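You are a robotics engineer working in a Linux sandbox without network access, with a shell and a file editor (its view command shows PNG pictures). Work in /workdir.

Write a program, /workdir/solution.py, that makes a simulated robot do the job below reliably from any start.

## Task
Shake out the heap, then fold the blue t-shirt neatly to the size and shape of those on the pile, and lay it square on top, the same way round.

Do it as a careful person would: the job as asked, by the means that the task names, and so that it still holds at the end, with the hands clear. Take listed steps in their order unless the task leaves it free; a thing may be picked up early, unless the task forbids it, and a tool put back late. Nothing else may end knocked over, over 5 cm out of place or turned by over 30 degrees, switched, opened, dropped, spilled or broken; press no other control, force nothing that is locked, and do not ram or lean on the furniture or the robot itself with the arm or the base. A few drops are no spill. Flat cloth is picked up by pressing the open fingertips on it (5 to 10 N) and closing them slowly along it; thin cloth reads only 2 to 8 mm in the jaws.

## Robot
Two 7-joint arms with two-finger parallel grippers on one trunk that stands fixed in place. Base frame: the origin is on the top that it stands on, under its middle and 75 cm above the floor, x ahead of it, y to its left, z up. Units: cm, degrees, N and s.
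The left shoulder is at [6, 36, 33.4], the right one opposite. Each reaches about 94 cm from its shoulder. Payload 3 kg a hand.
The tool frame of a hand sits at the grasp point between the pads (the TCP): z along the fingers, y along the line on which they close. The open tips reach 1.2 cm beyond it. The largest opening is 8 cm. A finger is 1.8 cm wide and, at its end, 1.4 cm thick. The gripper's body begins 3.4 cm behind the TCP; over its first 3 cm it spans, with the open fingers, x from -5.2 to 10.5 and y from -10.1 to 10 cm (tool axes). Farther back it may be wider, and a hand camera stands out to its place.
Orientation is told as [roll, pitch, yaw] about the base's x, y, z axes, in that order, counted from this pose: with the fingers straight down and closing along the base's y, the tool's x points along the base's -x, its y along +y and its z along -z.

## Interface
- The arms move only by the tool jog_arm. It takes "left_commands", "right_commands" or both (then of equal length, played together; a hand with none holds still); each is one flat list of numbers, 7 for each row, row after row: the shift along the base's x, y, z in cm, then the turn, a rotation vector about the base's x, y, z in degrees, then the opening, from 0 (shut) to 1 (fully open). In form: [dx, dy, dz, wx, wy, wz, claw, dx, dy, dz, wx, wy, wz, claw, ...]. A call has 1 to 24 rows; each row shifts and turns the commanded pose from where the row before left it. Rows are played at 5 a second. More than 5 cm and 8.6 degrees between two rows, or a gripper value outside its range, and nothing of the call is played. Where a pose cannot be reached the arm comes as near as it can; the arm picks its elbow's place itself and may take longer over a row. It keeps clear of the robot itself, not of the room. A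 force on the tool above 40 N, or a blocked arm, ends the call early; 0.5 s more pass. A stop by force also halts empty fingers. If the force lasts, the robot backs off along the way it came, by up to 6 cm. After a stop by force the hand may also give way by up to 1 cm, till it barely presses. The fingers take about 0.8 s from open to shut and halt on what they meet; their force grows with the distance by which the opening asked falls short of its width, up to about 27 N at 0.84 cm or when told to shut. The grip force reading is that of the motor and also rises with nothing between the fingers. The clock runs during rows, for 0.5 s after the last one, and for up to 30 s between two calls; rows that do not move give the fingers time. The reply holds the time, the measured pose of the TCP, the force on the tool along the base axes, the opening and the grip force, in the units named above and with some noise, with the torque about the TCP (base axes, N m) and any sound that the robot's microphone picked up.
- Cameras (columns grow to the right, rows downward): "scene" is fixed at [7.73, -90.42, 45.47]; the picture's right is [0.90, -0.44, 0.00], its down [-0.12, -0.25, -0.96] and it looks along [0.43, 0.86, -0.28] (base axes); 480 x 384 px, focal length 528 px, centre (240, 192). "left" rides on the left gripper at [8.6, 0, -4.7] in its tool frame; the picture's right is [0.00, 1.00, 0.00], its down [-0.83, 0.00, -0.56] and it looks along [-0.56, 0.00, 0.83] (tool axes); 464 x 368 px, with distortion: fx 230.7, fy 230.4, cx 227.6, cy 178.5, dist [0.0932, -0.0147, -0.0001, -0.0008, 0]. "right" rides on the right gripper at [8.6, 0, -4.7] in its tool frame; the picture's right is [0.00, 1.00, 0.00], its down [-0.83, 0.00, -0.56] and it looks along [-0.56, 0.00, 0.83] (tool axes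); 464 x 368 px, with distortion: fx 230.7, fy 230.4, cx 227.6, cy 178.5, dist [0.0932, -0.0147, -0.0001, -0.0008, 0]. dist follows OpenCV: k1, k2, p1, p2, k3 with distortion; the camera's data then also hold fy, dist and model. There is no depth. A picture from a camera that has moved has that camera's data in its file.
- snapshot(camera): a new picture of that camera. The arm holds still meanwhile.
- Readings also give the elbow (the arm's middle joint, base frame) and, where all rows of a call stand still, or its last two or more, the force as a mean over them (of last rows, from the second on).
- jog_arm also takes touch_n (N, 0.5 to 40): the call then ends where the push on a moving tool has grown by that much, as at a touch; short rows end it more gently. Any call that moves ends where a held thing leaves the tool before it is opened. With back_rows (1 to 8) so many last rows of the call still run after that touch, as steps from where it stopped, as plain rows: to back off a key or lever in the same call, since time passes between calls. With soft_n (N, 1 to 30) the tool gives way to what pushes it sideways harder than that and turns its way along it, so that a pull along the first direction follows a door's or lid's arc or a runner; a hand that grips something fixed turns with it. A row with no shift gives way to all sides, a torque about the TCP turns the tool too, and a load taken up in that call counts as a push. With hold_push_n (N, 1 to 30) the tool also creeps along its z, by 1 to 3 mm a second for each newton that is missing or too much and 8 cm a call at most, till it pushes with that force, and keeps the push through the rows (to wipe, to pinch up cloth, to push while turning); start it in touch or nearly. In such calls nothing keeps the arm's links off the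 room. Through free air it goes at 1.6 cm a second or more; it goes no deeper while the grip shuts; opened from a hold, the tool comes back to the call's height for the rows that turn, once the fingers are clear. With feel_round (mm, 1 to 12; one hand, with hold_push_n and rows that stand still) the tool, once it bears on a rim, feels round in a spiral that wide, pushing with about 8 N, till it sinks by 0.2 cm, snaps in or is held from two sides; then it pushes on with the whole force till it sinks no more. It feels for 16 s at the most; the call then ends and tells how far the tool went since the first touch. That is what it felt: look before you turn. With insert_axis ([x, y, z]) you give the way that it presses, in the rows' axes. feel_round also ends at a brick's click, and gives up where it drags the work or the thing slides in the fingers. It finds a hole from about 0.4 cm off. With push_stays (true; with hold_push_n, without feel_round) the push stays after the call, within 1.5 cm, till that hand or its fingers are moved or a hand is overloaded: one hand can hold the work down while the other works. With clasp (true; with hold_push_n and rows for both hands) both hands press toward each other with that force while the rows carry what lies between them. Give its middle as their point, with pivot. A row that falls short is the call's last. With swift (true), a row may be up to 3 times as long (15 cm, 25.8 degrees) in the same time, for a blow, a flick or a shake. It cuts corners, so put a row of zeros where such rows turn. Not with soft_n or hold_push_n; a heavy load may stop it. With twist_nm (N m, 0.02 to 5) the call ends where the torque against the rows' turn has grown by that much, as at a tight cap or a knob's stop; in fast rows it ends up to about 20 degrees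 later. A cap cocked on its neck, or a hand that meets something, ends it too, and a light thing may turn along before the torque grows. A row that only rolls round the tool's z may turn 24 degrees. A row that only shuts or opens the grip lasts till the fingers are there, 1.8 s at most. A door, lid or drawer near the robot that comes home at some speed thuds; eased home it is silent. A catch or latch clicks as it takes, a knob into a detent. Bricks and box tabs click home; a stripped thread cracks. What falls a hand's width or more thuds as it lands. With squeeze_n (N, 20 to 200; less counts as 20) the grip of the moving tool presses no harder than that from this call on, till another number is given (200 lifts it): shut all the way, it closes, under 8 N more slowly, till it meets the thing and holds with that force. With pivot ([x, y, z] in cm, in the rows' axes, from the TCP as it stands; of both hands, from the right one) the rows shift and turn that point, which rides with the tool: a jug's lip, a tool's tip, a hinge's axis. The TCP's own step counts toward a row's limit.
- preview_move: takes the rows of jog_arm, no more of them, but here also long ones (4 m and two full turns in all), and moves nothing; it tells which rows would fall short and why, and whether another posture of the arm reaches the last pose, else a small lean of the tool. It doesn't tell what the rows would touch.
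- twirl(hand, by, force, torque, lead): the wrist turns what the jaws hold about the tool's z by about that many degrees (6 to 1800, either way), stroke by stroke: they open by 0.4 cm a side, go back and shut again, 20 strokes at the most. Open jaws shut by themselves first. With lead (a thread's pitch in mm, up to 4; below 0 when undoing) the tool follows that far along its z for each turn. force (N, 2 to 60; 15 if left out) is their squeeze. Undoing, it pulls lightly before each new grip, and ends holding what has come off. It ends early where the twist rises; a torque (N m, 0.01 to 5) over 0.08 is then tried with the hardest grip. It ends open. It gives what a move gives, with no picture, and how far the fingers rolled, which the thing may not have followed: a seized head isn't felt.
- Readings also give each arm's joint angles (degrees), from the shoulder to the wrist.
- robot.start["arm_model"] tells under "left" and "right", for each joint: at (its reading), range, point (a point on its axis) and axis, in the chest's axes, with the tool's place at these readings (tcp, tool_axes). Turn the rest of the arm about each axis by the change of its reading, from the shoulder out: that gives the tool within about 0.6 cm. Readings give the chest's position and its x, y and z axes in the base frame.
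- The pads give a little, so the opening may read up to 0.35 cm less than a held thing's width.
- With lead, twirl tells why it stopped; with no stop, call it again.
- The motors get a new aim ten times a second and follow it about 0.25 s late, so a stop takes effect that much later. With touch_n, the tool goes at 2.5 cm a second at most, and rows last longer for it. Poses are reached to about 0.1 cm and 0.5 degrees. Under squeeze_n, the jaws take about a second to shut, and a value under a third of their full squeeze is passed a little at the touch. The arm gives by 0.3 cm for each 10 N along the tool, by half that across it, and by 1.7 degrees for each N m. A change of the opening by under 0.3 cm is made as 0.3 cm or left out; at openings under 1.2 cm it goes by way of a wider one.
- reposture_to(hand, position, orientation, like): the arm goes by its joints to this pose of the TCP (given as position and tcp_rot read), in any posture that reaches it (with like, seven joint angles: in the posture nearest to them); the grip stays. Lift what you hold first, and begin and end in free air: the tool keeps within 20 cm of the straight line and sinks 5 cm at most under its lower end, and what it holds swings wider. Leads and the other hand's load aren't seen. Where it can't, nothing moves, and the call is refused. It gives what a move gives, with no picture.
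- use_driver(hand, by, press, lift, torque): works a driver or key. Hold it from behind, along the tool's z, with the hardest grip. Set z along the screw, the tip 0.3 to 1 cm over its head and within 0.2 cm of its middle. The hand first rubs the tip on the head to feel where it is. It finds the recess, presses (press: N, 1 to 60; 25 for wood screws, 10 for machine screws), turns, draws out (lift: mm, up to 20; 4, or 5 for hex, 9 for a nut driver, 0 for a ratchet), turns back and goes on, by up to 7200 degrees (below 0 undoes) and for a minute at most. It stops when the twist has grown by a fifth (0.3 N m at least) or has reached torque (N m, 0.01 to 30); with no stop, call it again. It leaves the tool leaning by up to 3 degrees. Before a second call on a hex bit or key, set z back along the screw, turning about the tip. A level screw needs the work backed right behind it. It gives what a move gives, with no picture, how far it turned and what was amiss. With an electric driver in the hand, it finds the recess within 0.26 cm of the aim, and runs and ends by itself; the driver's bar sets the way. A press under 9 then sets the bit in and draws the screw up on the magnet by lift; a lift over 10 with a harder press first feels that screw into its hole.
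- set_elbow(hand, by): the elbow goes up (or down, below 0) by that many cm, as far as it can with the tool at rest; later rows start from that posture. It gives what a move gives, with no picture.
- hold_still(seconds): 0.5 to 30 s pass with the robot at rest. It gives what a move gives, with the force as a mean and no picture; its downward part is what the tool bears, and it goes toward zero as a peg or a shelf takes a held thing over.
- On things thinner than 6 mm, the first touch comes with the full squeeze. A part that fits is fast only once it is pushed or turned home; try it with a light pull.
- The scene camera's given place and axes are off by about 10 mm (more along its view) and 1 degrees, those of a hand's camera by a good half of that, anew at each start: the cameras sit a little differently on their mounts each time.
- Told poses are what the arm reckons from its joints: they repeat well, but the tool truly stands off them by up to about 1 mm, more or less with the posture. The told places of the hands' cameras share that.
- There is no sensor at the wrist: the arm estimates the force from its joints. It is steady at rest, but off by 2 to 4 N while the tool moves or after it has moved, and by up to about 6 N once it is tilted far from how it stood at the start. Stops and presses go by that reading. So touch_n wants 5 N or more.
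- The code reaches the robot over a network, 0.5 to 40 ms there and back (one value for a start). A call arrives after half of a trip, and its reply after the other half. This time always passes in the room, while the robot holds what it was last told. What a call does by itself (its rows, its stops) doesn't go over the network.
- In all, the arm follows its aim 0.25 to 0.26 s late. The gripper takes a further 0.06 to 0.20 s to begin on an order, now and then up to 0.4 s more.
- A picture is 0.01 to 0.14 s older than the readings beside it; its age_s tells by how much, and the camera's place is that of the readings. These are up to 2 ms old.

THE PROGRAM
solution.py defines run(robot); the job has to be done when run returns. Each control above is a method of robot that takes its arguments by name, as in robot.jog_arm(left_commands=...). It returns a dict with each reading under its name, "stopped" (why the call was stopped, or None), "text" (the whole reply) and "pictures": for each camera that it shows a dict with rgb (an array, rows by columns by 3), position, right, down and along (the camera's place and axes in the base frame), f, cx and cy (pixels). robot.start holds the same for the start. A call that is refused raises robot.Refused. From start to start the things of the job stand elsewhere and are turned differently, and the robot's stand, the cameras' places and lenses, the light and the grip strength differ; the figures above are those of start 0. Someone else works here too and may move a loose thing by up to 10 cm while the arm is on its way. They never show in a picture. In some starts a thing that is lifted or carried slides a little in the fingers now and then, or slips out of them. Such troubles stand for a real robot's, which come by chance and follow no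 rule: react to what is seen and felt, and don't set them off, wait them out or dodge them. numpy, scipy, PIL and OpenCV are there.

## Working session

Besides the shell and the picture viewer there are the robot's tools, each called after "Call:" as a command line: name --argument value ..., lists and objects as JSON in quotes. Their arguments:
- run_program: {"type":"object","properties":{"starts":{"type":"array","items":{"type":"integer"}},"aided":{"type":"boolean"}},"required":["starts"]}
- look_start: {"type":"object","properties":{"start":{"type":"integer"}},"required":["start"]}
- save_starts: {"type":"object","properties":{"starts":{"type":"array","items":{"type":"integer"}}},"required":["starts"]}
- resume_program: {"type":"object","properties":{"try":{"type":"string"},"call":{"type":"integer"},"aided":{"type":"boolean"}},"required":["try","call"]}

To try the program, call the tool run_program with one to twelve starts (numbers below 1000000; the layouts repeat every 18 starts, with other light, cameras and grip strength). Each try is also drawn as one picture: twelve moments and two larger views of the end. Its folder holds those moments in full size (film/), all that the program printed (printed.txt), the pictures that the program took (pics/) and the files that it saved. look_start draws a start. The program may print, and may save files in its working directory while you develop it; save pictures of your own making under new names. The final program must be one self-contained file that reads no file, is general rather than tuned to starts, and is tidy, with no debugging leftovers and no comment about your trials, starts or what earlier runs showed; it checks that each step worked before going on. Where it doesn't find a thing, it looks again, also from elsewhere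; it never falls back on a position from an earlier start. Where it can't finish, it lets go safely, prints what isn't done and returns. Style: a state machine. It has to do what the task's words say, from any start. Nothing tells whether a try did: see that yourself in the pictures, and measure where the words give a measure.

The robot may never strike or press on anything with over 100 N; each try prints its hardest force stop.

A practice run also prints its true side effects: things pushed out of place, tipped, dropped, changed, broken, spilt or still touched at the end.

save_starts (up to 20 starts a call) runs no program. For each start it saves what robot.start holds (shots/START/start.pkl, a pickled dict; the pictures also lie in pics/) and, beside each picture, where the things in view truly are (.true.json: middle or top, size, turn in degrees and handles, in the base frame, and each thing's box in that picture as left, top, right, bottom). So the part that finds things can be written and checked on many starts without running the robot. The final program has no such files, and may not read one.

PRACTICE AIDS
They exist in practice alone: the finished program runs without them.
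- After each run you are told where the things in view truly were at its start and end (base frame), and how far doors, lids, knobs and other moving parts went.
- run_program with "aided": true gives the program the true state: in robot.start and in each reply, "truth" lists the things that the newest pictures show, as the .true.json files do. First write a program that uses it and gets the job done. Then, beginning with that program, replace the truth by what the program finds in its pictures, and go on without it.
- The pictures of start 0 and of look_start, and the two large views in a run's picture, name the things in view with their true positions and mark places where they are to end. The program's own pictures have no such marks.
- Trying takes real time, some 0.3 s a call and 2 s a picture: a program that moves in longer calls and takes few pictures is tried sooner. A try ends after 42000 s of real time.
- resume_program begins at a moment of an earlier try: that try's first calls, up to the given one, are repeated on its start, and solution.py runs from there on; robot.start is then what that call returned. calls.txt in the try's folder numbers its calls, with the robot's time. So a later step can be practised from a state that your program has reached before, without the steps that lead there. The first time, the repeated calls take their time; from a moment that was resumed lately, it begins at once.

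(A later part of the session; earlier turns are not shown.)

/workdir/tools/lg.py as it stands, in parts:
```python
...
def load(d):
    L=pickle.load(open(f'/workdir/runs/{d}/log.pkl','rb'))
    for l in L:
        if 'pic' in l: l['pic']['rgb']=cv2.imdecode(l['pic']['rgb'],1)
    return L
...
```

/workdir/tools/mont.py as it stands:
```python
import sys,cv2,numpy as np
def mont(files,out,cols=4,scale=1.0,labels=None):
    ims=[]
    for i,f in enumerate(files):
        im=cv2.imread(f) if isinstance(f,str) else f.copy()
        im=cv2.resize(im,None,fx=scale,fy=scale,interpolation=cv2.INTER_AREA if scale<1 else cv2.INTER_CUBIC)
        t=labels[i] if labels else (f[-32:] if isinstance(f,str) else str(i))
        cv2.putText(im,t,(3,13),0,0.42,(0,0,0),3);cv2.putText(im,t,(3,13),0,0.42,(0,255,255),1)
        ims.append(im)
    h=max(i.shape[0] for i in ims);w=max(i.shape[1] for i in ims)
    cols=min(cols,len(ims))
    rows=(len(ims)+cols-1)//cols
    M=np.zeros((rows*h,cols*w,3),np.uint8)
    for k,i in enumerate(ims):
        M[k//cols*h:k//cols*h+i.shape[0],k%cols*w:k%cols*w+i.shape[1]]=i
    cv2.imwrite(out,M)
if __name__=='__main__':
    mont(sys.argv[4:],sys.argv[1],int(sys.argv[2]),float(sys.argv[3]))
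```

```bash
cd /workdir; cat s/2_vision.py; cat s/3_pile.py
```

```text
# ------------------------------------------------------------------------------------ seeing

CELL = 0.3
GRID = np.arange(0, 118, CELL)[:, None] + 1j * np.arange(-80, 100, CELL)
FINGER_ROW = 235               # the fingers show below this row of a hand's picture

Place = namedtuple("Place", "spot angle")
Camera = namedtuple("Camera", "mount grey")


def project(picture, mount, spots, z):
    """Columns and rows of points; mount corrects the camera's told place and axes."""
    axes = np.array([picture["right"], picture["down"], picture["along"]])
    world = np.stack(np.broadcast_arrays(np.real(spots), np.imag(spots), z), axis=-1) - picture["position"]
    local = (world @ axes.T - mount[:3]) @ Rotation.from_rotvec(mount[3:], degrees=True).as_matrix()
    x, y = (local[..., k] / np.maximum(local[..., 2], 1e-3) for k in (0, 1))
    k1, k2, p1, p2, k3 = picture.get("dist", np.zeros(5))
    r2 = np.minimum(x * x + y * y, 3)
    bulge = 1 + r2 * (k1 + r2 * (k2 + r2 * k3))
    return (picture["cx"] + picture["f"] * (x * bulge + 2 * p1 * x * y + p2 * (r2 + 2 * x * x)),
            picture["cy"] + picture.get("fy", picture["f"]) * (y * bulge + 2 * p2 * x * y + p1 * (r2 + 2 * y * y)))


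def tints(rgb):
    """Log blue over red, log blue over green and log brightness."""
    red, green, blue = np.moveaxis(np.log(cv2.GaussianBlur(rgb.astype(np.float32), (0, 0), 0.6) + 6), -1, 0)
    return np.stack([blue - red, blue - green, green], axis=-1)


def table_tint(picture):
    """The tint of the grey table in a picture of the work area, which tells the camera's colour cast."""
    column, row = project(picture, np.zeros(6), np.arange(50, 85)[:, None] + 1j * np.arange(-25, 35), 0)
    tint = cv2.remap(tints(picture["rgb"]), column.astype(np.float32), row.astype(np.float32), cv2.INTER_NEAREST,
                     borderMode=cv2.BORDER_REPLICATE)
    return np.median(tint[tint[..., 0] < np.percentile(tint[..., 0], 25) + 0.2], axis=0)


def cells(spots):
    """The grid's (column, row) of each spot."""
    index = (np.asarray(spots) - GRID[0, 0]) / CELL
    return np.round(np.stack([index.imag, index.real], axis=-1)).astype(np.int32)


def sample(layer, spots):
    column, row = np.moveaxis(cells(spots), -1, 0)
    return layer[np.clip(row, 0, GRID.shape[0] - 1), np.clip(column, 0, GRID.shape[1] - 1)]


def polygon(corners):
    return cv2.fillPoly(np.zeros(GRID.shape, np.uint8), [cells(corners)], 1) > 0


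def hull(spots):
    return cv2.fillConvexPoly(np.zeros(GRID.shape, np.uint8), cv2.convexHull(cells(spots)), 1) > 0


def clearance(mask):
    """How far each cell is from the mask."""
    return cv2.distanceTransform((~mask).astype(np.uint8), cv2.DIST_L2, 5) * CELL


def blobs(mask, least_area):
    """The mask's connected parts, the largest first."""
    labels, _ = ndimage.label(ndimage.binary_opening(mask))
    areas = np.bincount(labels.ravel())[1:] * CELL ** 2
    return [labels == k + 1 for k in np.argsort(-areas) if areas[k] > least_area]


def rectangle(place, size, margin=0.0):
    """The corners of a rectangle whose size is length + i width."""
    half = size / 2 + margin * (1 + 1j)
    return place.spot + toward(place.angle) * np.array([half, -half.conjugate(), -half, half.conjugate()])


def turned(place, by):
    return Place(place.spot, place.angle + by)


def relative(place, frame):
    return Place((place.spot - frame.spot) / toward(frame.angle), place.angle - frame.angle)


class Plan:
    """What some pictures show of a level plane, drawn from straight above."""

    def __init__(self, pictures, camera, z):
        tint = np.zeros(GRID.shape + (3,), np.float32)
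        self.seen = np.zeros(GRID.shape, bool)
        for picture in pictures:
            column, row = (part.astype(np.float32) for part in project(picture, camera.mount, GRID, z))
            fresh = (column > 0) & (column < picture["rgb"].shape[1] - 1) & (row > 0) & (row < FINGER_ROW) & ~self.seen
            tint[fresh] = cv2.remap(tints(picture["rgb"]), column, row, cv2.INTER_LINEAR)[fresh] - camera.grey
            self.seen |= fresh
        self.blueness, over_green, brightness = np.moveaxis(tint, -1, 0)
        self.cloth = ndimage.binary_fill_holes((self.blueness > 0.23) & (over_green > 0.1))
        self.grey = self.seen & (np.abs(self.blueness) < 0.14) & (np.abs(over_green) < 0.08) & (brightness > -0.5)

    def prints(self):
        """Each shirt print in view: the emblem's orange middle and the way from it to the lettering."""
        inside = clearance(~self.cloth) > 1
        lines = np.outer(np.arange(5.5, 9.1, 0.5), toward(np.arange(0, 360, 4))).reshape(-1, 1)
        found = []
        for blob in blobs(inside & (self.blueness < -0.4), 5):
            emblem = GRID[blob].mean()
            ring = inside & (np.abs(np.abs(GRID - emblem) - 9.5) < 3.3)
            letters = GRID[ring & (self.blueness < 0.7 * np.median(self.blueness[ring]))] - emblem
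            off_line = np.abs((letters / unit(lines)).real - np.abs(lines))
            best = np.count_nonzero(off_line < 1.2, axis=1).argmax()
            letters = letters[off_line[best] < 2]
            if len(letters) * CELL ** 2 >= 10:
                across = 1j * np.sqrt(np.mean((letters - letters.mean()) ** 2))
                found.append(Place(emblem, heading(across * (letters.mean() / across).real)))
        return found

    def print_near(self, spot, within):
        near = [found for found in self.prints() if abs(found.spot - spot) < within]
        return min(near, key=lambda found: abs(found.spot - spot), default=None)


def fit_mount(pictures, grey, emblem, z):
    """The correction of the camera's mount under which all pictures agree on where the emblem is."""
    level = np.zeros(6)
    sightings = []
    for picture in pictures:
        found = Plan([picture], Camera(level, grey), z).print_near(emblem, 6)
        if found:
            sightings.append((picture, project(picture, level, found.spot, z)))

    def misfit(guess):
        spot = emblem + complex(*guess[6:8])
        pixels = [np.subtract(project(picture, guess[:6], spot, z + guess[8]), seen) for picture, seen in sightings]
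        return np.concatenate([*np.divide(pixels, 0.5), guess[:6] / 0.5, guess[8:] / 0.2])

    if len(sightings) >= 4:
        fit = optimize.least_squares(misfit, np.zeros(9))
        if np.abs(fit.fun).max() < 6:
            return fit.x[:6]
    raise Trouble("the pictures of the pile do not agree")


class Shirt:
    """The shirt's silhouette as it lies."""

    def __init__(self, mask, plan):
        self.mask = mask
        self.spots = GRID[mask]
        self.area = len(self.spots) * CELL ** 2
        contour = max(cv2.findContours(mask.astype(np.uint8), cv2.RETR_EXTERNAL, cv2.CHAIN_APPROX_NONE)[0], key=len)
        self.corners = GRID[tuple(cv2.approxPolyDP(contour, 1 / CELL, True)[:, 0, ::-1].T)]
        self.print = next((found for found in plan.prints() if sample(mask, found.spot)), None)
        self.face_up = np.count_nonzero((clearance(~mask) > 6) & (plan.blueness < 0.15)) * CELL ** 2 > 8

    def ends(self):
        return max(itertools.combinations(self.corners, 2), key=lambda pair: abs(pair[0] - pair[1]))

    def length(self):
        return abs(np.subtract(*self.ends()))

    def tip(self, direction):
        return self.corners[np.argmax((self.corners / direction).real)]

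    def inward(self, corner):
        return unit(self.spots[np.abs(self.spots - corner) < 8].mean() - corner)

    def angle(self, corner, radius):
        """How wide the cloth opens from a corner, within this radius."""
        return math.degrees(np.count_nonzero(np.abs(self.spots - corner) < radius) * CELL ** 2 / (radius ** 2 / 2))

    def grip(self, corner, misses=0):
        """Where to pinch a corner: the farther in, the more pointed it is."""
        return corner + (np.interp(self.angle(corner, 14), (45, 70), (4.2, 2.6)) + 1.5 * misses) * self.inward(corner)

    def across(self, down):
        """The leftmost and the rightmost spot, this far beyond the end that is next to the robot."""
        row = self.spots[np.abs(self.spots.real - self.spots.real.min() - down) < 1]
        return row[np.argmax(row.imag)], row[np.argmin(row.imag)]

    def upright(self):
        """Whether it lies at full length with a broad end, the shoulders, toward the robot."""
        return np.ptp(self.spots.real) > 58 and abs(np.subtract(*self.across(10))) > 40

    def hangs_facing(self, grips):
        """Whether the front would face the robot, were the shirt held up by these grips."""
        return self.face_up == (((self.spots.mean() - grips["right"]) / (grips["left"] - grips["right"])).imag > 0)

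    def cover(self, origin, axis, along, across):
        """The share of a rectangle, given in axes from the origin, that the shirt covers."""
        local = np.arange(*along)[:, None] + 1j * np.arange(*across)
        return sample(self.mask, origin + axis * local).mean()

    def edges(self, shortest, longest):
        """The straight edges as (start, direction, length), with the shirt to their left."""
        for start, end in itertools.permutations(self.corners, 2):
            axis, length = unit(end - start), abs(end - start)
            if (shortest < length < longest and self.cover(start, axis, (5, length - 5), (2.5, 4)) > 0.93
                    and self.cover(start, axis, (-3, length + 3), (-7, -3)) < 0.03):
                yield start, axis, length

    def free_hem(self):
        """Two grips at the corners of a hem that lies free between straight sides."""
        def fit(edge):
            start, axis, width = edge
            beside = max(self.cover(start, axis, ends, (0, 16)) for ends in ((-9, -4), (width + 4, width + 9)))
            askew = self.print and abs(wrap(heading(-1j * axis) - self.print.angle)) > 30
            body = self.cover(start, axis, (2, width - 2), (2, 18))
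            return body - beside - abs(width - HEM_WIDTH) / 100 - bool(askew)

        grips = []
        for start, axis, width in sorted((edge for edge in self.edges(37, 53) if fit(edge) > 0.85), key=fit)[::-1]:
            local = np.linspace(0.15, 0.85, 25)[:, None] * width + 1j * np.arange(-5, 5, 0.1)
            edge = local[np.arange(25), sample(self.mask, start + axis * local).argmax(axis=1)]
            axis *= unit(1 + 1j * np.polyfit(edge.real, edge.imag, 1)[0])
            near = (self.spots - start) / axis
            near = near[near.imag < 10]
            first, second = (near[np.argmin(near.imag + side * near.real)] for side in (1, -1))
            level = 1j * (max(first.imag, second.imag) + 2)
            grips.append((start + axis * (first.real + 1.7 + level), start + axis * (second.real - 1.7 + level)))
        return grips

    def hem_toward(self, angle):
        """Two grips at the corners that lie farthest this way, if they are about a hem's width apart."""
        corners = [self.tip(toward(angle + side * 35)) for side in (1, -1)]
        edge = (corners[0] - corners[1]) / toward(angle)
        return [tuple(map(self.grip, corners))] if 33 < abs(edge) < 53 and abs(edge.real) < 22 else []

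    def held_corners(self):
        """The two corners by which it was spread, the more pointed one first."""
        return sorted((self.tip(toward(angle)) for angle in (125, -125)), key=lambda corner: self.angle(corner, 22))

    def hanging_hem(self):
        """Two grips at a pointed corner that was held and at the lone corner that hung next to it."""
        pointed, blunt = self.held_corners()
        lone = self.tip(1 + 0.7 * unit(pointed - blunt))
        shallow = abs(pointed - blunt) > 62 and np.ptp(self.spots.real) < 40.5
        found = shallow and self.angle(lone, 10) < 112 and abs(lone - pointed) < HEM_WIDTH
        return [(self.grip(pointed), self.grip(lone))] if found else []

    def sleeves(self):
        """The sleeve that hung lowest and the one that was held, after a spread from hem to sleeve.

        Where the hanging sleeve's tip shares its place with the hem, its shoulder stands in for it.
        """
        pointed, blunt = self.held_corners()
        along = unit(blunt - pointed)
        lowest, shared = self.tip(1 - 0.25 * along), self.tip(1 - 0.7 * along)
        column = self.spots[np.abs(self.spots.imag - (shared + 15 * along).imag) < 1]
        if abs(blunt - pointed) > 68 and np.ptp(self.spots.real) < 37 and np.any(column.real > shared.real - 5):
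            return column[np.argmax(column.real)], blunt
        return lowest, max(pointed, blunt, key=lambda corner: abs(corner - lowest))


class Front:
    """A silhouette with its print up, measured down from the collar's tips and across to the left."""

    DOWN = np.arange(-6, 76, CELL)
    ACROSS = np.arange(-42, 42, CELL)

    def __init__(self, mask, shirt_print):
        self.mask = mask
        self.print = shirt_print
        self.axis = toward(shirt_print.angle)
        self.neck = shirt_print.spot - EMBLEM_DROP * self.axis
        local = self.local(GRID[mask])
        self.tips = []
        for side in (1, -1):
            aside = np.abs(side * local.imag - COLLAR_WIDTH / 2)
            collar = local[aside < aside.min() + 3.5]
            depth = collar.real - 0.2 * side * collar.imag
            self.tips.append(self.spot(collar[depth < depth.min() + 0.6].mean() - 0.3))
        self.neck = np.mean(self.tips)
        self.axis = unit(self.axis + unit(shirt_print.spot - self.neck))
        self.length = self.bottom(0)
        self.emblem = self.local(shirt_print.spot)

    def local(self, spot):
        return (spot - self.neck) / self.axis

    def spot(self, local):
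        return self.neck + self.axis * local

    def collar_shows(self, leeway):
        width = abs(self.tips[0] - self.tips[1])
        return abs(width - COLLAR_WIDTH) < max(2, leeway) and abs(self.emblem - EMBLEM_DROP) < leeway

    def bottom(self, across):
        """How far down the cloth reaches, about this far to the left of the middle."""
        covered = sample(self.mask, self.spot(self.DOWN[:, None] + 1j * (across + np.arange(-3, 3.1))))
        return np.median(np.where(covered, self.DOWN[:, None], 0).max(axis=0)) + CELL / 2

    def edge(self, side, start, end):
        """The points of the left (1) or right (-1) edge between two levels, in the front's own axes."""
        down = np.arange(start, end, 0.5)
        covered = sample(self.mask, self.spot(down[:, None] + 1j * self.ACROSS))
        return down + 1j * side * (np.where(covered, side * self.ACROSS, 0).max(axis=1) + CELL / 2)

    def edge_line(self, side, start, end):
        """That edge as a straight line, across by down, and how far the edge strays from it."""
        edge = self.edge(side, start, end)
        line = np.poly1d(np.polyfit(edge.real, edge.imag, 1))
        return line, np.abs(edge.imag - line(edge.real)).max()

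    def folded(self, side):
        return np.abs(self.edge(side, 8, 26).imag).max() < 19

    def packet(self):
        """The place and size of a folded shirt, and how far its edges stray from that rectangle."""
        slope = np.mean([self.edge_line(side, 6, self.length - 2)[0][1] for side in (1, -1)])
        upright = unit(1 + 1j * slope)
        left, right = ((self.edge(side, 6, self.length - 2) / upright).imag for side in (1, -1))
        middle = complex(self.length / 2, (np.median(left) + np.median(right)) / 2)
        stray = max(np.abs(edge - np.median(edge)).max() for edge in (left, right))
        return (Place(self.spot(middle * upright), heading(self.axis * upright)),
                complex(self.length, np.median(left) - np.median(right)), stray)

    def flaw(self, wanted):
        """How far a folded shirt is from neat, square and the wanted size; 1 is the limit."""
        place, size, stray = self.packet()
        local = (GRID[self.mask] - place.spot) / toward(place.angle)
        collar = (self.neck - place.spot) / toward(place.angle)
        return max(abs(np.ptp(local.real) - wanted.real) / 2.2, abs(np.ptp(local.imag) - wanted.imag) / 2.4,
                   abs(size - wanted) / 2.4, stray / 1.5, abs(collar.imag) / 2)

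    def overhang(self, place, size):
        """How far the cloth reaches beyond this rectangle; 1 is the limit."""
        local = (GRID[self.mask] - place.spot) / toward(place.angle)
        return max((np.abs(local.real).max() - size.real / 2) / 2.5, (np.abs(local.imag).max() - size.imag / 2) / 2.2)


# -------------------------------------------------------------------------- sliding the pile

PUSH_LEAN = 22.0               # the fingers lean toward the pile, so that they touch only its foot
PUSH_SLANT = 16.0              # and, shut, this far along its side where that is needed to reach it
PUSH_HEIGHT = 1.6
GYRATION = 240.0               # the square of the radius at which the table's friction acts on the pile
FACINGS = np.array([1, 1j, -1, -1j])
STANCES = [(hand, slant) for slant in (0, PUSH_SLANT, -PUSH_SLANT) for hand in HANDS]


class Push:
    """A push with the fingertips on one side of the pile, which moves it along an arc.

    facing is the push's direction in the pile's axes, offset how far from the side's middle it acts.
    Arrays in their place describe many pushes at once.
    """

    def __init__(self, start, size, facing, length, offset):
        self.start, self.size, self.facing, self.length = start, size, facing, length
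        sideways = np.imag(facing) != 0
        most = np.where(sideways, 9, 3)
        self.offset = np.clip(offset, -most, most)
        self.swing = -np.degrees(self.offset * length / GYRATION)
        self.contact = facing * (1j * self.offset - np.where(sideways, size.imag, size.real) / 2 - FINGERTIP)

    @classmethod
    def aimed(cls, start, size, goal):
        """The single push that ends nearest to the goal."""
        way = (goal.spot - start.spot) / toward(start.angle)
        facing = FACINGS[np.round(heading(way) / 90).astype(int) % 4]
        way = way / facing
        length = np.maximum(np.abs(way), 1)
        trust = length ** 2 / (length ** 2 + 1200)
        swing = trust * 2 * heading(way) + (1 - trust) * (goal.angle - start.angle)
        return cls(start, size, facing, length / np.sinc(swing / 360), -GYRATION * np.radians(swing) / length)

    def pick(self, index):
        spot, angle, *rest = (part[index] for part in
                              np.broadcast_arrays(*self.start, self.facing, self.length, self.offset))
        return Push(Place(spot, angle), self.size, *rest)

    def place(self, part=1.0):
        swing = self.swing * part
        chord = self.facing * self.length * part * np.sinc(swing / 360)
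        return Place(self.start.spot + chord * toward(self.start.angle + swing / 2), self.start.angle + swing)

    def fingers(self, part, back=0.0):
        """Where the fingers are after this part of the push, and which way they push."""
        spot, angle = self.place(part)
        return spot + toward(angle) * (self.contact - back * self.facing), toward(angle) * self.facing

    def stances(self):
        """Which of the STANCES reach along the whole push."""
        stations = self.fingers(0, 3), self.fingers(0.5), self.fingers(1)
        return np.array([sum(overreach(hand, spot, PUSH_HEIGHT, complex(PUSH_LEAN, slant) * facing)
                             for spot, facing in stations) < 0.9 for hand, slant in STANCES])


class Route:
    """Plans the moves that take the pile to a goal, clear of the shirt and on the table."""

    def __init__(self, size, table, shirt, bare):
        self.size, self.bare = size, bare
        self.from_edge = clearance(~table)
        from_shirt = clearance(shirt)
        from_bench = clearance((GRID.real < 50) & (clearance(table) > 2) & (GRID.imag < 66))
        self.free_for_pile = np.minimum(from_shirt, from_bench) > 1.2
        self.free_for_hand = (from_shirt > 12) & (from_bench > 5)

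    def fits(self, place):
        axis = toward(place.angle)
        fine = sample(self.from_edge, place.spot) > 10
        for corner in rectangle(Place(0, 0), self.size):
            fine &= sample(self.free_for_pile, place.spot + axis * corner)
        return fine

    def effort(self, push):
        stances = push.stances()
        fine = stances.any(axis=0)
        for part in (0, 0.33, 0.67, 1):
            fine &= sample(self.free_for_hand, push.fingers(part, 4)[0]) & self.fits(push.place(max(part, 0.15)))
        drift = np.where(stances[:2].any(axis=0), 0.002, 0.03) * push.length ** 2
        return np.where(fine, 10 + 0.15 * push.length + drift + 0.06 * push.offset ** 2, np.inf)

    def fan(self, start):
        facing, length, offset = (part.ravel() for part in
                                  np.meshgrid(FACINGS, np.geomspace(3, 45, 12), np.linspace(-9, 9, 9)))
        on_side = (facing.imag != 0) | (np.abs(offset) < 5)
        return Push(start, self.size, facing[on_side], length[on_side], offset[on_side])

    def finish(self, places, goal, miss):
        """The cost of ending at these places, or after one more push from them; miss is 1 at the limit."""
        def flaw(place):
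            return 25 * miss(place) ** 2 + 80 * (miss(place) > 0.8)

        last = Push.aimed(places, self.size, goal)
        cost = flaw(last.place())
        promising = cost <= max(100, cost.min())
        cost[promising] += self.effort(last.pick(promising))
        return np.minimum(flaw(places), np.where(promising, cost, np.inf))

    def first_move(self, start, goal, miss):
        """A Push, a Place to drag a bare pile to, or None where nothing would help."""
        fan, direct = self.fan(start), Push.aimed(start, self.size, goal)
        drags = np.append(np.outer([3, 6, 10, 15], toward(np.arange(0, 360, 30))), goal.spot - start.spot)
        dragged = Place(start.spot + drags, np.full(len(drags), start.angle))
        may_drag = self.fits(dragged) & [self.bare and reaches("left", spot) for spot in dragged.spot]
        moves = [direct, *map(fan.pick, range(len(fan.length))), *map(Place, *dragged)]
        spots, angles = (np.hstack(parts) for parts in zip(direct.place(), fan.place(), dragged))
        cost = np.hstack([self.effort(direct), self.effort(fan), np.where(may_drag, 20 + 2 * np.abs(drags), np.inf)])
        first = np.arange(len(moves))
        least, best = 25 * miss(start) ** 2 + 80, None
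        for _ in range(6):
            spots, angles, first, cost = (part[cost < least] for part in (spots, angles, first, cost))
            if not len(cost):
                break
            total = cost + self.finish(Place(spots, angles), goal, miss)
            if total.min() < least:
                least, best = total.min(), moves[first[total.argmin()]]
            order = np.argsort(cost + 0.6 * np.abs(spots - goal.spot))
            _, distinct = np.unique(np.round(spots[order] / 3) + 1000 * np.round(angles[order] / 8), return_index=True)
            beam = order[np.sort(distinct)[:300], None]
            onward = self.fan(Place(spots[beam], angles[beam]))
            spots, angles, first, cost = np.broadcast_arrays(*onward.place(), first[beam],
                                                             cost[beam] + self.effort(onward))
        return best


def off_by(goal, along, across, turn):
    """A measure of how far places are from the goal, which is 1 at these leeways."""
    def miss(place):
        way = (place.spot - goal.spot) / toward(goal.angle)
        return np.sqrt((way.real / along) ** 2 + (way.imag / across) ** 2 + ((place.angle - goal.angle) / turn) ** 2)
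    return miss
```

```bash
cd /workdir; ls runs | tail -30; ls runs/039_start172; cat runs/039_start172/notes.txt | tail -40; cat tools/n.sh
```

```text
031_start125
032_start126
032_start128
032_start132
032_start134
032_start135
032_start137
033_start132
034_start144
034_start149
034_start151
034_start152
034_start154
034_start157
035_start149
036_start154
037_start154
038_start149
039_start163
039_start164
039_start165
039_start166
039_start167
039_start168
039_start169
039_start171
039_start172
039_start174
039_start176
039_start178
calls.txt
film
film.png
log.pkl
notes.txt
pics
printed.txt
solution.py
  #263 jog n=5T dt=2.5 t=475 re=2 r[81.9,-27.7,1.7][0,-22,103] F=[0,2,1] o=7.99 q=[-8,71,17,54,6,62,-107]
  #264 jog n=3 dt=1.1 t=476 re=1 r[81.3,-24.8,0.8][0,-22,102] F=[1,1,0] o=7.99 q=[-6,71,17,57,6,58,-105]
  #265 jog n=10 dt=3.3 t=480 re=50 r[75.2,2.0,0.8][0,-22,103] F=[0,0,0] o=7.99 q=[14,73,19,55,4,50,-86]
  #266 jog n=2 dt=1.6 t=481 re=1 r[75.8,-0.8,0.7][0,-22,102] F=[0,1,1] o=7.99 q=[12,71,19,58,5,49,-88]
  #267 jog n=8S dt=3.1 t=484 re=2 l[39.0,17.4,59.0][0,24,0] F=[0,1,1] o=7.99 q=[17,-13,5,92,12,122,26] r[39.1,-44.9,40.0][0,0,20] F=[1,0,1] o=7.99 q=[-17,-40,1,145,1,74,-36]
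  #269 snap shirt [[[61.8,13.1,4.1],[61.2,18.4,3.9],[63.2,24.3,4.0],[68.1,11.2,4.5]],[54.2,11.8,1.2],0.3,6.9]
  #270 jog n=2S dt=2.7 t=487 re=1 l[46.9,17.3,57.9][0,-4,0] F=[0,0,0] o=7.99 q=[16,-19,7,103,1,92,23] r[38.9,-45.0,40.0][0,0,20] F=[1,1,0] o=7.99 q=[-17,-40,1,145,1,74,-36]
  #272 snap shirt [[[61.8,13.1,4.1],[61.2,18.4,3.9],[63.2,24.3,4.0],[68.1,11.2,4.5]],[54.2,11.8,1.2],0.3,6.9]
PUSH [(72.0, 17.3), 16.7] -> [(70.4, 23.4), 16.0] off -2.2
  #273 jog n=6S dt=3.9 t=491 re=2 l[35.0,52.0,40.0][0,0,-20] F=[1,1,0] o=7.99 q=[8,-48,-28,145,-21,80,-28] r[78.3,-0.5,14.1][-17,-21,106] F=[0,2,0] o=0.00 q=[12,52,17,76,10,34,-90]
  #274 jog n=3 dt=1.2 t=492 re=1 r[78.3,-0.5,7.2][-17,-22,106] F=[2,0,0] o=0.00 q=[11,60,18,73,9,29,-92]
  #275 jog n=6T dt=2.5 t=494 re=2 r[78.2,-0.4,2.0][-17,-22,106] F=[-1,2,1] o=0.00 q=[12,67,18,69,9,27,-93]
  #276 jog n=4 dt=1.3 t=496 re=4 r[77.7,2.4,1.0][-17,-21,106] F=[1,0,-1] o=0.00 q=[16,70,17,65,8,28,-90]
  #277 jog n=3 dt=1.9 t=498 re=23 r[76.9,8.9,1.2][-17,-22,109] F=[1,-1,1] o=0.00 q=[22,77,17,51,6,34,-88]
  #278 jog n=2 dt=0.9 t=499 re=4 r[77.7,6.2,1.1][-17,-22,109] F=[-1,2,1] o=0.00 q=[19,75,18,55,6,33,-90]
  #279 jog n=8S dt=2.5 t=501 re=2 l[39.0,23.3,59.0][0,24,0] F=[1,0,2] o=7.99 q=[14,-16,2,96,8,124,19] r[39.0,-45.0,40.0][0,0,20] F=[1,1,0] o=7.99 q=[-13,-39,-2,145,-1,75,-34]
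  #281 snap shirt [[[60.2,18.2,4.1],[59.2,23.5,3.9],[60.7,29.5,4.0],[66.7,16.8,4.5]],[52.8,16.4,1.2],0.3,6.9]
  #282 jog n=2S dt=2.0 t=503 re=1 l[46.9,23.5,58.1][0,-4,0] F=[1,1,-1] o=7.99 q=[14,-23,3,106,0,93,16] r[39.1,-45.0,40.0][0,0,20] F=[2,0,-1] o=7.99 q=[-13,-39,-2,145,-1,75,-34]
  #284 snap shirt [[[60.2,18.2,4.1],[59.2,23.5,3.9],[60.7,29.5,4.0],[66.7,16.8,4.5]],[52.8,16.4,1.2],0.3,6.9]
PUSH [(70.1, 23.2), 21.1] -> [(70.1, 47.7), -16.6] off 5.6
  #285 jog n=5S dt=3.0 t=506 re=1 l[70.0,3.7,13.7][0,22,-74] F=[1,0,0] o=7.99 q=[26,55,8,61,-21,82,-36] r[38.9,-45.0,40.0][0,0,20] F=[0,2,0] o=7.99 q=[-13,-40,-2,146,-1,74,-34]
  #286 jog n=2 dt=0.9 t=507 re=1 l[70.1,3.7,6.8][0,22,-74] F=[1,0,0] o=7.99 q=[26,62,7,60,-22,77,-35]
  #287 jog n=6T dt=2.5 t=510 re=2 l[69.9,3.7,1.7][0,22,-74] F=[0,1,0] o=7.99 q=[27,67,6,57,-22,74,-34]
  #288 jog n=3 dt=1.1 t=511 re=5 l[69.1,6.6,0.8][0,22,-73] F=[0,1,0] o=7.99 q=[25,63,6,67,-22,69,-33]
  #289 jog n=9 dt=2.3 t=513 re=56 l[60.3,34.3,0.6][0,22,-107] F=[0,0,0] o=7.99 q=[8,35,-5,124,-51,24,-55]
  #290 jog n=2 dt=0.9 t=514 re=9 l[59.5,31.4,0.8][0,22,-107] F=[-1,1,1] o=7.99 q=[10,35,-4,124,-51,26,-53]
  #291 jog n=8S dt=2.3 t=516 re=1 l[39.0,47.7,59.0][0,23,0] F=[0,1,1] o=7.99 q=[-12,-17,-2,96,-7,124,-17] r[39.0,-45.0,39.9][0,0,20] F=[1,1,2] o=7.99 q=[-13,-40,-2,146,-1,74,-34]
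  #293 snap shirt [[[59.5,48.9,4.1],[61.6,53.9,3.9],[66.3,58.0,4.0],[64.1,44.1,4.5]],[52.3,51.6,1.2],0.29,6.9]
  #294 jog n=2S dt=2.0 t=518 re=1 l[47.0,47.7,58.1][0,-3,0] F=[0,0,1] o=7.99 q=[-11,-23,-4,106,0,93,-15] r[39.1,-45.0,40.0][0,0,20] F=[-1,1,0] o=7.99 q=[-13,-39,-2,145,-1,75,-34]
  #296 snap shirt [[[59.5,48.9,4.1],[61.6,53.9,3.9],[66.3,58.0,4.0],[64.1,44.1,4.5]],[52.3,51.6,1.2],0.29,6.9]
  #297 jog n=4S dt=2.4 t=520 re=1 l[54.6,66.2,22.0][0,0,-49] F=[0,0,0] o=7.99 q=[-14,13,-19,121,6,48,-86] r[39.0,-45.0,40.0][0,0,20] F=[0,2,0] o=7.99 q=[-13,-40,-2,145,-1,74,-34]
  #299 snap shirt [[[59.5,48.9,4.1],[61.6,53.9,3.9],[66.3,58.0,4.0],[64.1,44.1,4.5]],[52.3,51.6,1.2],0.29,6.9] slab [68.4,47.3,-0.1] 72.0
  #300 jog n=3S dt=2.1 t=523 re=1 l[56.8,51.0,47.9][0,0,-14] F=[0,0,0] o=7.99 q=[-4,-6,-12,104,-2,82,-29] r[39.0,-45.0,40.0][0,0,20] F=[0,0,1] o=7.99 q=[-13,-40,-2,145,-1,74,-34]
  #302 snap shirt [[[59.5,48.9,4.1],[61.6,53.9,3.9],[66.3,58.0,4.0],[64.1,44.1,4.5]],[52.3,51.6,1.2],0.29,6.9]
  #303 jog n=4S dt=3.2 t=526 re=1 l[70.5,57.6,46.1][0,0,-90] F=[0,1,0] o=7.99 q=[-11,25,-10,65,4,90,-111] r[39.0,-45.0,40.0][0,0,20] F=[0,0,1] o=7.99 q=[-13,-40,-2,145,-1,74,-34]
  #305 snap shirt [[[59.5,48.9,4.1],[61.6,53.9,3.9],[66.3,58.0,4.0],[64.1,44.1,4.5]],[52.3,51.6,1.2],0.29,6.9]
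HEIGHT 2.8 over 0.36
  #306 jog n=4S dt=2.7 t=528 re=1 l[35.0,52.0,40.0][0,0,-20] F=[-1,0,-1] o=7.99 q=[-19,-42,-8,147,-5,75,-44] r[39.1,-44.9,40.1][0,0,20] F=[1,0,0] o=7.99 q=[-13,-40,-2,145,-1,75,-34]
FLAW 0.65 [[(70.4, 47.4), -15.3], (38.2, 28.2), 0.7] emblem (20.6, -0.1) tips 16.1
END t=528 home=[(69.7, 47.7), -12.3] pile=[(70.5, 47.6), -14.2] size=(37.6, 29.0) zt=-0.87 mount=[[0.05, 0.35, 0.25, 0.27, -0.13, 0.06], [0.11, 0.07, 5.1]]
#!/bin/bash
# n.sh dir from to [width]
python3 - "$@" <<'P'
import sys,re
d,a,b=sys.argv[1],int(sys.argv[2]),int(sys.argv[3]); w=int(sys.argv[4]) if len(sys.argv)>4 else 220; n=0
for l in open(f'/workdir/runs/{d}/notes.txt'):
    m=re.search(r'#(\d+)',l)
    if m: n=int(m.group(1))
    if a<=n<=b and ' snap' not in l:
        if len(sys.argv)<6: l=re.sub(r' q=\[[^]]*\]','',l)
        print(re.sub(r'; the commanded.*','',l.strip())[:w])
P
```

View /workdir/runs/039_start172/film.png

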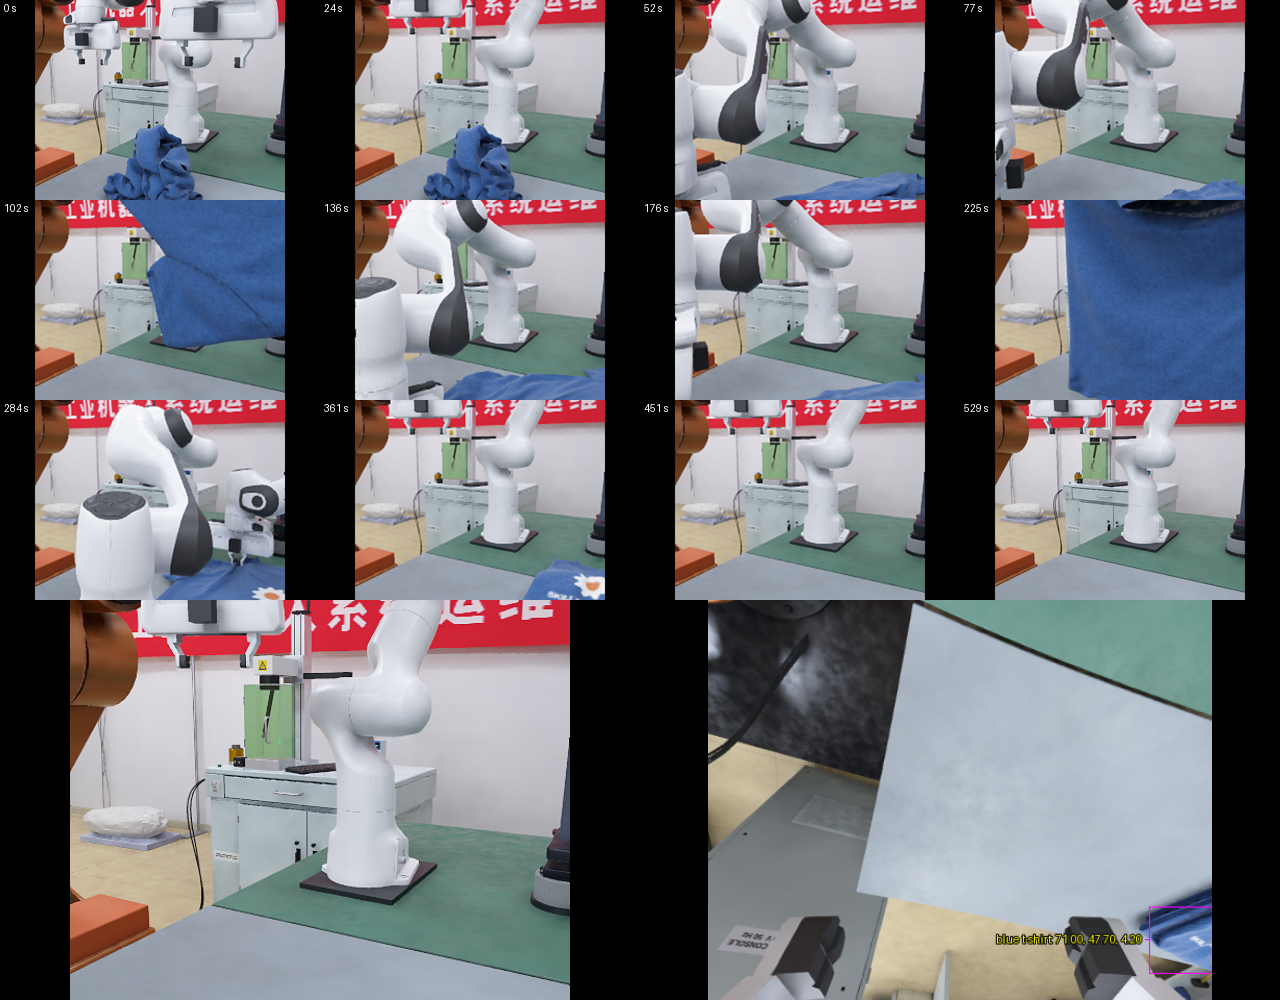

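```bash
cd /workdir; grep -n "slab\|HEIGHT\|FLAW\|STATE\|==" runs/039_start172/notes.txt | cut -c1-220 | tail -50; cat s/dev.py; cat tools/draws.py | head -50
```

```text
1:STATE survey after #0 t=0 grips=None pile=None
14:  #18 snap shirt [[[54.8,-27.4,-0.8],[52.2,-25.6,-0.8],[55.1,-18.6,1.6],[54.0,-19.3,-0.9]],[43.4,-22.7,7.8],0.1,15.7] slab [69.3,47.7,2.0] 77.0 slab [69.2,48.0,-0.1] 74.0
16:  #21 snap shirt [[[54.8,-27.4,-0.8],[52.2,-25.6,-0.8],[55.1,-18.6,1.6],[54.0,-19.3,-0.9]],[43.4,-22.7,7.8],0.1,15.7] slab [69.3,47.7,2.0] 77.0
18:  #24 snap shirt [[[54.8,-27.4,-0.8],[52.2,-25.6,-0.8],[55.1,-18.6,1.6],[54.0,-19.3,-0.9]],[43.4,-22.7,7.8],0.1,15.7] slab [69.3,47.7,2.0] 77.0 slab [69.2,48.0,-0.1] 74.0
19:STATE make_room after #24 t=26 grips=None pile=[(69.4, 47.7), -12.3]
20:STATE assess after #24 t=26 grips= pile=[(69.4, 47.7), -12.3]
25:STATE shake after #30 t=32 grips=None pile=[(69.4, 47.7), -12.3]
33:STATE assess after #37 t=53 grips= pile=[(69.4, 47.7), -12.3]
38:STATE shake after #43 t=57 grips=None pile=[(69.4, 47.7), -12.3]
45:STATE assess after #49 t=76 grips= pile=[(69.4, 47.7), -12.3]
50:STATE spread after #55 t=82 grips={'left': (31.9, 20.1), 'right': (78.2, -31.0)} pile=[(69.4, 47.7), -12.3]
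61:STATE assess after #65 t=109 grips= pile=[(69.4, 47.7), -12.3]
66:STATE lay_flat after #71 t=113 grips={'left': (67.7, -13.0), 'right': (34.7, -39.3)} pile=[(69.4, 47.7), -12.3]
74:STATE assess after #78 t=138 grips= pile=[(69.4, 47.7), -12.3]
79:STATE shake after #84 t=142 grips={'left': (67.7, -13.0), 'right': (34.7, -39.3)} pile=[(69.4, 47.7), -12.3]
86:STATE assess after #90 t=167 grips= pile=[(69.4, 47.7), -12.3]
91:STATE spread after #96 t=173 grips={'left': (17.8, 12.6), 'right': (77.1, -28.9)} pile=[(69.4, 47.7), -12.3]
104:STATE assess after #108 t=202 grips= pile=[(69.4, 47.7), -12.3]
110:STATE spread after #115 t=208 grips={'left': (36.6, 32.6), 'right': (74.9, -18.5)} pile=[(69.4, 47.7), -12.3]
124:STATE assess after #128 t=237 grips= pile=[(69.4, 47.7), -12.3]
129:STATE lay_flat after #134 t=241 grips={'left': (76.5, 14.3), 'right': (76.3, -28.2)} pile=[(69.4, 47.7), -12.3]
137:STATE assess after #141 t=265 grips= pile=[(69.4, 47.7), -12.3]
142:FLAW 15.02 [[(47.3, 2.3), -2.3], (67.6, 48.8), 5.4] emblem (22.0, -0.5) tips 15.2
143:STATE fold_side after #147 t=270 grips={'right': (78.4, -11.4), 'left': (19.4, -10.8)} pile=[(69.4, 47.7), -12.3]
149:STATE assess after #152 t=290 grips= pile=[(69.4, 47.7), -12.3]
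154:FLAW 15.23 [[(47.9, 6.7), -3.6], (68.8, 37.1), 4.3] emblem (22.2, -0.7) tips 15.0
155:STATE fold_side after #158 t=295 grips={'left': (78.0, 11.6), 'right': (19.1, 15.8)} pile=[(69.4, 47.7), -12.3]
162:STATE assess after #164 t=321 grips= pile=[(69.4, 47.7), -12.3]
168:FLAW 15.18 [[(47.9, 1.5), -2.3], (69.1, 25.8), 1.3] emblem (22.4, -0.5) tips 14.2
169:STATE fold_bottom after #171 t=328 grips={'left': (51.7, 12.2), 'right': (51.0, -9.4)} pile=[(69.4, 47.7), -12.3]
175:STATE assess after #176 t=349 grips= pile=[(69.4, 47.7), -12.3]
180:FLAW 0.62 [[(34.7, 1.5), -0.8], (38.2, 27.7), 0.8] emblem (21.0, -0.1) tips 14.8
181:STATE fetch_pile after #182 t=354 grips={'left': (51.7, 12.2), 'right': (51.0, -9.4)} pile=[(69.4, 47.7), -12.3]
220:STATE draw after #225 t=408 grips={'left': (51.7, 12.2), 'right': (51.0, -9.4)} pile=[(75.3, 0.6), -0.5]
225:FLAW 0.62 [[(34.7, 1.6), -1.2], (38.2, 27.7), 0.8] emblem (21.0, -0.2) tips 14.8
231:STATE pat after #236 t=436 grips={'left': (51.7, 12.2), 'right': (51.0, -9.4)} pile=[(75.3, 0.6), -0.5]
235:STATE inspect after #239 t=445 grips={'left': (51.7, 12.2), 'right': (51.0, -9.4)} pile=[(75.3, 0.6), -0.5]
237:  #242 snap shirt [[[66.0,-0.5,4.2],[66.9,4.8,3.9],[70.6,9.9,4.0],[71.5,-4.1,4.5]],[58.4,0.5,1.2],0.3,6.9] slab [74.5,1.6,-0.1] 86.0
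242:HEIGHT 2.9 over 0.74
243:FLAW 0.52 [[(76.9, 0.6), -2.6], (37.9, 28.5), 0.6] emblem (20.4, -0.3) tips 15.8
244:STATE return_pile after #248 t=451 grips={'left': (51.7, 12.2), 'right': (51.0, -9.4)} pile=[(76.9, 0.6), -0.5]
290:  #299 snap shirt [[[59.5,48.9,4.1],[61.6,53.9,3.9],[66.3,58.0,4.0],[64.1,44.1,4.5]],[52.3,51.6,1.2],0.29,6.9] slab [68.4,47.3,-0.1] 72.0
295:HEIGHT 2.8 over 0.36
297:FLAW 0.65 [[(70.4, 47.4), -15.3], (38.2, 28.2), 0.7] emblem (20.6, -0.1) tips 16.1


# ======== development wrapper
import pickle, time, traceback, base64, zlib
def _note(*s):
    with open("notes.txt", "a") as f: print(*s, file=f)
def _r(v, n=1):
    if isinstance(v, dict): return {k: _r(x, n) for k, x in v.items()}
    if isinstance(v, (tuple, list, np.ndarray)) and np.ndim(v) != 0 if not isinstance(v, (tuple, list)) else True: return [_r(x, n) for x in v]
    if isinstance(v, (complex, np.complexfloating)): return (round(float(v.real), n), round(float(v.imag), n))
    if isinstance(v, (float, np.floating, np.ndarray)): return round(float(v), n) if n else int(round(float(v)))
    return v
class Spy:
    def __init__(s, robot, n0=0):
        s.r = robot; s.start = robot.start; s.Refused = robot.Refused; s.n = n0; s.log = []; s.t = robot.start["time_s"]; s.state = ""; s.truth = None
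    def __getattr__(s, name):
        def call(**kw):
            t1 = time.time()
            try: rep = getattr(s.r, name)(**kw)
            except s.Refused as e:
                s.n += 1; _note("  #%d %s REFUSED %s" % (s.n, name, str(e)[:200])); raise
            s.n += 1
            if name == "snapshot":
                pic = dict(rep["pictures"][kw["camera"]]); pic["rgb"] = cv2.imencode(".png", pic["rgb"])[1]
                s.log.append(dict(n=s.n, state=s.state, cam=kw["camera"], pic=pic, truth=rep.get("truth")))
                s.truth = rep.get("truth"); o = ""
                for t in s.truth or []:
                    if t["name"] == "blue t-shirt": o += " shirt %s" % [t.get(k) for k in ("own_corners", "neck", "lies_open", "top_z")]
                    elif t["name"].startswith("folded"): o += " slab %s %s" % (t["centre"], t["yaw"])
                _note("  #%d snap%s" % (s.n, o.replace(", ", ",")))
            elif "time_s" in rep and name != "hold_still":
                hs = [h for h in HANDS if h + "_commands" in kw or kw.get("hand") == h]
                rows = max([len(kw.get(h + "_commands", [])) // 7 for h in HANDS])
                txt = rep.get("text", ""); i = txt.find("short")
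                _note(("  #%d %s n=%d%s dt=%.1f t=%.0f re=%.0f " % (s.n, name[:3], rows, "".join(k[0].upper() for k in kw if k in ("swift", "hold_push_n", "touch_n")), rep["time_s"] - s.t, rep["time_s"], time.time() - t1) + " ".join(
                    "%s%s%s F=%s o=%.2f q=%s" % (h[0], _r(rep[h + "_position"]), _r(rep[h + "_tcp_rot"], 0), _r(rep[h + "_force"], 0), rep[h + "_opening"], _r(rep[h + "_joint angles"], 0)) for h in hs)).replace(", ", ",") + (" STOP " + rep["stopped"][:110] if rep["stopped"] else "") + (" SHORT " + txt[max(0, i - 80):i + 160].replace("\n", " ") if i >= 0 else ""))
                s.t = rep["time_s"]
            return rep
        return call
class Halt(Exception): pass
class Dev(Job):
    stop = staticmethod(lambda job, name: False)
    def memory(s):
        m = {k: v for k, v in s.__dict__.items() if k not in ("robot", "arms", "shirt", "front", "resume", "stop", "home", "pile", "pile_print", "camera")}
        m.update(camera=s.camera and tuple(s.camera), table_z=s.arms.table_z, places={k: getattr(s, k) and tuple(getattr(s, k)) for k in ("home", "pile", "pile_print")}, same=s.home is s.pile)
        return zlib.compress(pickle.dumps(m))
    def recall(s, blob):
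        m = pickle.loads(zlib.decompress(blob)); s.arms.table_z = m.pop("table_z")
        for k, v in m.pop("places").items(): setattr(s, k, v and Place(*v))
        m["camera"] = m.get("camera") and Camera(*m["camera"])
        if m.pop("same"): s.home = s.pile
        s.__dict__.update(m)
    def step(s, state):
        name = s.robot.state = state.__name__
        _note("STATE %s after #%d t=%.0f grips=%s pile=%s" % (name, s.robot.n, s.robot.t, _r(s.grips) if name not in ("assess", "recover") else "", _r(s.pile)))
        s.robot.log.append(dict(n=s.robot.n, enter=name, memory=s.memory()))
        if s.stop(s, name): raise Halt()
        def spied():
            try: return state()
            except Trouble as e:
                _note("TROUBLE", name, str(e)[:150]); raise
        spied.__name__ = name
        return Job.step(s, spied)
    def push_pile(s, p):
        _note("PUSH", _r(s.pile), "->", _r(p.place(1)), "off %.1f" % p.offset); Job.push_pile(s, p)
    def drag_pile(s, p):
        _note("DRAG", _r(s.pile), "->", _r(p)); Job.drag_pile(s, p)
    def go(s, state):
        while state: state = s.step(state)
MEMORY = {}
def main(job): job.work()
def run(robot):
    blob, call0 = MEMORY[min(MEMORY, key=lambda t: abs(t - robot.start["time_s"]))] if MEMORY else (None, 0)
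    spy = Spy(robot, call0); job = Dev(spy)
    if blob: job.recall(base64.b64decode(blob))
    try: main(job)
    except Halt: pass
    except Exception:
        _note(traceback.format_exc()); print("EXCEPTION", traceback.format_exc()[-200:])
    finally:
        _note("END t=%.0f home=%s pile=%s size=%s zt=%.2f mount=%s" % (spy.t, _r(job.home), _r(job.pile), _r(job.size), job.arms.table_z, _r(job.camera, 2)))
        print("t=%.0f" % spy.t, " ".join(job.done)); pickle.dump(spy.log, open("log.pkl", "wb"))
import sys; sys.path.insert(0,'/workdir/tools')
from lg import *
import re,os
for run in sys.argv[1:]:
  for d in dirs(run):
    if not os.path.exists(f'/workdir/runs/{d}/log.pkl'): continue
    L=pickle.load(open(f'/workdir/runs/{d}/log.pkl','rb')); N=open(f'/workdir/runs/{d}/notes.txt').read().split('\n')
    for e in L:
        if e.get('enter')!='draw': continue
        P=[l for l in L if 'pic' in l and l['n']>e['n']]
        pre=[p for p in P if p['state']=='draw' and p['n']<e['n']+9] or [l for l in L if 'pic' in l and l['n']<=e['n']][-1:]
        post=[p for p in P if p['state']=='inspect'][:3]
        if not post or not post[0]['truth']: continue
        t0=shirt_truth(pre[0]); t1=shirt_truth(post[0])
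        sl=[t for p in post for t in p['truth'] if t['name'].startswith('folded')]
        if not sl or not t0: continue
        sl=max(sl,key=lambda t:t['centre'][2]); c=complex(*sl['centre'][:2]); ax=toward(sl['yaw']-90)
        C=lambda p:complex(*p[:2])
        i=next(k for k,l in enumerate(N) if l.startswith('STATE draw after #%d'%e['n']))
        H=[l for l in N[i:i+16] if re.search(r'n=\d+S?H',l)][0]; k=N.index(H)
        g=lambda l:[complex(*map(float,m)) for m in re.findall(r' [lr]\[([-\d.]+),([-\d.]+),',l)]
        o=lambda l:re.findall(r'o=([\d.]+)',l)
        g0=g(H); k2=next(m for m in range(k+1,k+5) if 'o=4.' in N[m] or 'o=5' in N[m] or 'o=3' in N[m])-1; g1=g(N[k2])
        def frame(t,gs):
            m=np.mean(gs); a=unit((gs[0]-gs[1])/1j); cs=sorted([(C(p)-m)/a for p in t['corners']],key=lambda z:(z.real>-15,-z.imag))
            return 'neck %s corners %s hem %s top %.1f'%(rr((C(t['neck'])-m)/a),rr(cs),rr(np.mean([(C(p)-m)/a for p in t['own_corners'][:2]])),t['top_z'])
        print(d,e['n'],'pile',rr(c),sl['yaw']-90,'| grip mid',rr(np.mean(g0)),rr(heading((g0[0]-g0[1])/1j)),'-> in pile',rr((np.mean(g1)-c)/ax),rr(heading((g1[0]-g1[1])/1j/ax)),o(H),o(N[k2]),'NECK',rr((C(t1['neck'])-c)/ax))
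        print('    pre ',frame(t0,g0)); print('    post',frame(t1,g1))
```

```bash
cd /workdir; cat tools/lg.py | head -60; ls runs/039_start172/pics | tail -12; cat > /tmp/v.py <<'E'
import sys; sys.path.insert(0,'/workdir/tools')
from lg import *
L=pickle.load(open('/workdir/runs/039_start172/log.pkl','rb'))
P={l['n']:l for l in L if 'pic' in l}
ims=[]
for n in (242,245,248,299,302,305):
    im=cv2.imdecode(P[n]['pic']['rgb'],1)[:260,:,::-1]
    ims.append(cv2.resize(im,None,fx=1.6,fy=1.6))
cv2.imwrite('/workdir/view/a.png',np.vstack([np.hstack(ims[k::3]) for k in range(3)]))
print([ (t['name'],{k:v for k,v in t.items() if k not in('name','box')}) for t in P[242]['truth']])
E
cd /tmp; python3 v.py
```

```text
import sys,glob,pickle,zlib; sys.path[:0]=['/workdir/s','/workdir/tools']
import importlib.util,types
src=''.join(open(f).read() for f in sorted(glob.glob('/workdir/s/[1-9]_*.py')))+open('/workdir/s/dev.py').read()
open('/workdir/s/coredev.py','w').write(src)
from coredev import *
from coredev import _r as rr
from mont import mont
def dirs(run,starts='all'):
    ds=sorted([d.split('/')[-1] for d in glob.glob(f'/workdir/runs/{run}_*')],key=lambda d:(len(d),d))
    return [d for d in ds if starts=='all' or d.split('start')[-1] in str(starts).split(',')]
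def load(d):
    L=pickle.load(open(f'/workdir/runs/{d}/log.pkl','rb'))
    for l in L:
        if 'pic' in l: l['pic']['rgb']=cv2.imdecode(l['pic']['rgb'],1)
    return L
def job_at(L,n):
    e=[l for l in L if 'enter' in l and l['n']<=n][-1]
    R=types.SimpleNamespace(start=pickle.load(open('/workdir/shots/0/start.pkl','rb')))
    j=Dev(R); j.recall(e['memory']); return j
def shirt_truth(l): return next((t for t in l['truth'] or [] if t['name']=='blue t-shirt'),None)
def ortho(pics,mount,z,box=(5,100,-55,45),res=0.25,fr=True):
    G=np.arange(box[0],box[1],res)[:,None]+1j*np.arange(box[2],box[3],res)
    im=np.zeros(G.shape+(3,),np.uint8); seen=np.zeros(G.shape,bool)
    for p in pics:
        u,v=(a.astype(np.float32) for a in project(p,mount,G,z)); f=(u>0)&(u<p['rgb'].shape[1]-1)&(v>0)&(v<(FINGER_ROW if fr else 367))&~seen
        im[f]=cv2.remap(p['rgb'],u,v,cv2.INTER_CUBIC)[f][:,::-1]; seen|=f
    px=lambda s:(int(round((s.imag-box[2])/res)),int(round((s.real-box[0])/res)))
    for x in range(0,120,10):
        for y in range(-80,100,10): cv2.drawMarker(im,px(x+1j*y),(0,0,255*(y==0 or x==50)),0,3)
    return im,px
def pairs(L):
    P=[l for l in L if 'pic' in l and l['cam']=='left']
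    return [(a,b) for a,b in zip(P,P[1:]) if a['pic']['along'][0]<0.25 and a['pic']['position'][2]>45 and b['n']-a['n']<=3 and abs(a['pic']['position'][1]-b['pic']['position'][1])<1]
326_left.json
326_left.png
335_left.json
335_left.png
338_left.json
338_left.png
341_left.json
341_left.png
344_left.json
344_left.png
347_left.json
347_left.png
[('blue t-shirt', {'centre': [77.4, 0.9, 4.2], 'corners': [[59.7, 14.9, 2.8], [59.7, -12.6, 3.6], [93.4, -12.7, 4.0], [93.6, 14.3, 5.1]], 'top_z': 6.9, 'own_corners': [[66.0, -0.5, 4.2], [66.9, 4.8, 3.9], [70.6, 9.9, 4.0], [71.5, -4.1, 4.5]], 'lies_open': 0.3, 'neck': [58.4, 0.5, 1.2]}), ('folded blue t-shirt', {'centre': [74.5, 1.6, -0.1], 'size': [28.6, 37.2, 2.0], 'yaw': 86.0, 'tilt': 0, 'foot_top_z': [-1.3, 1.2]})]
```

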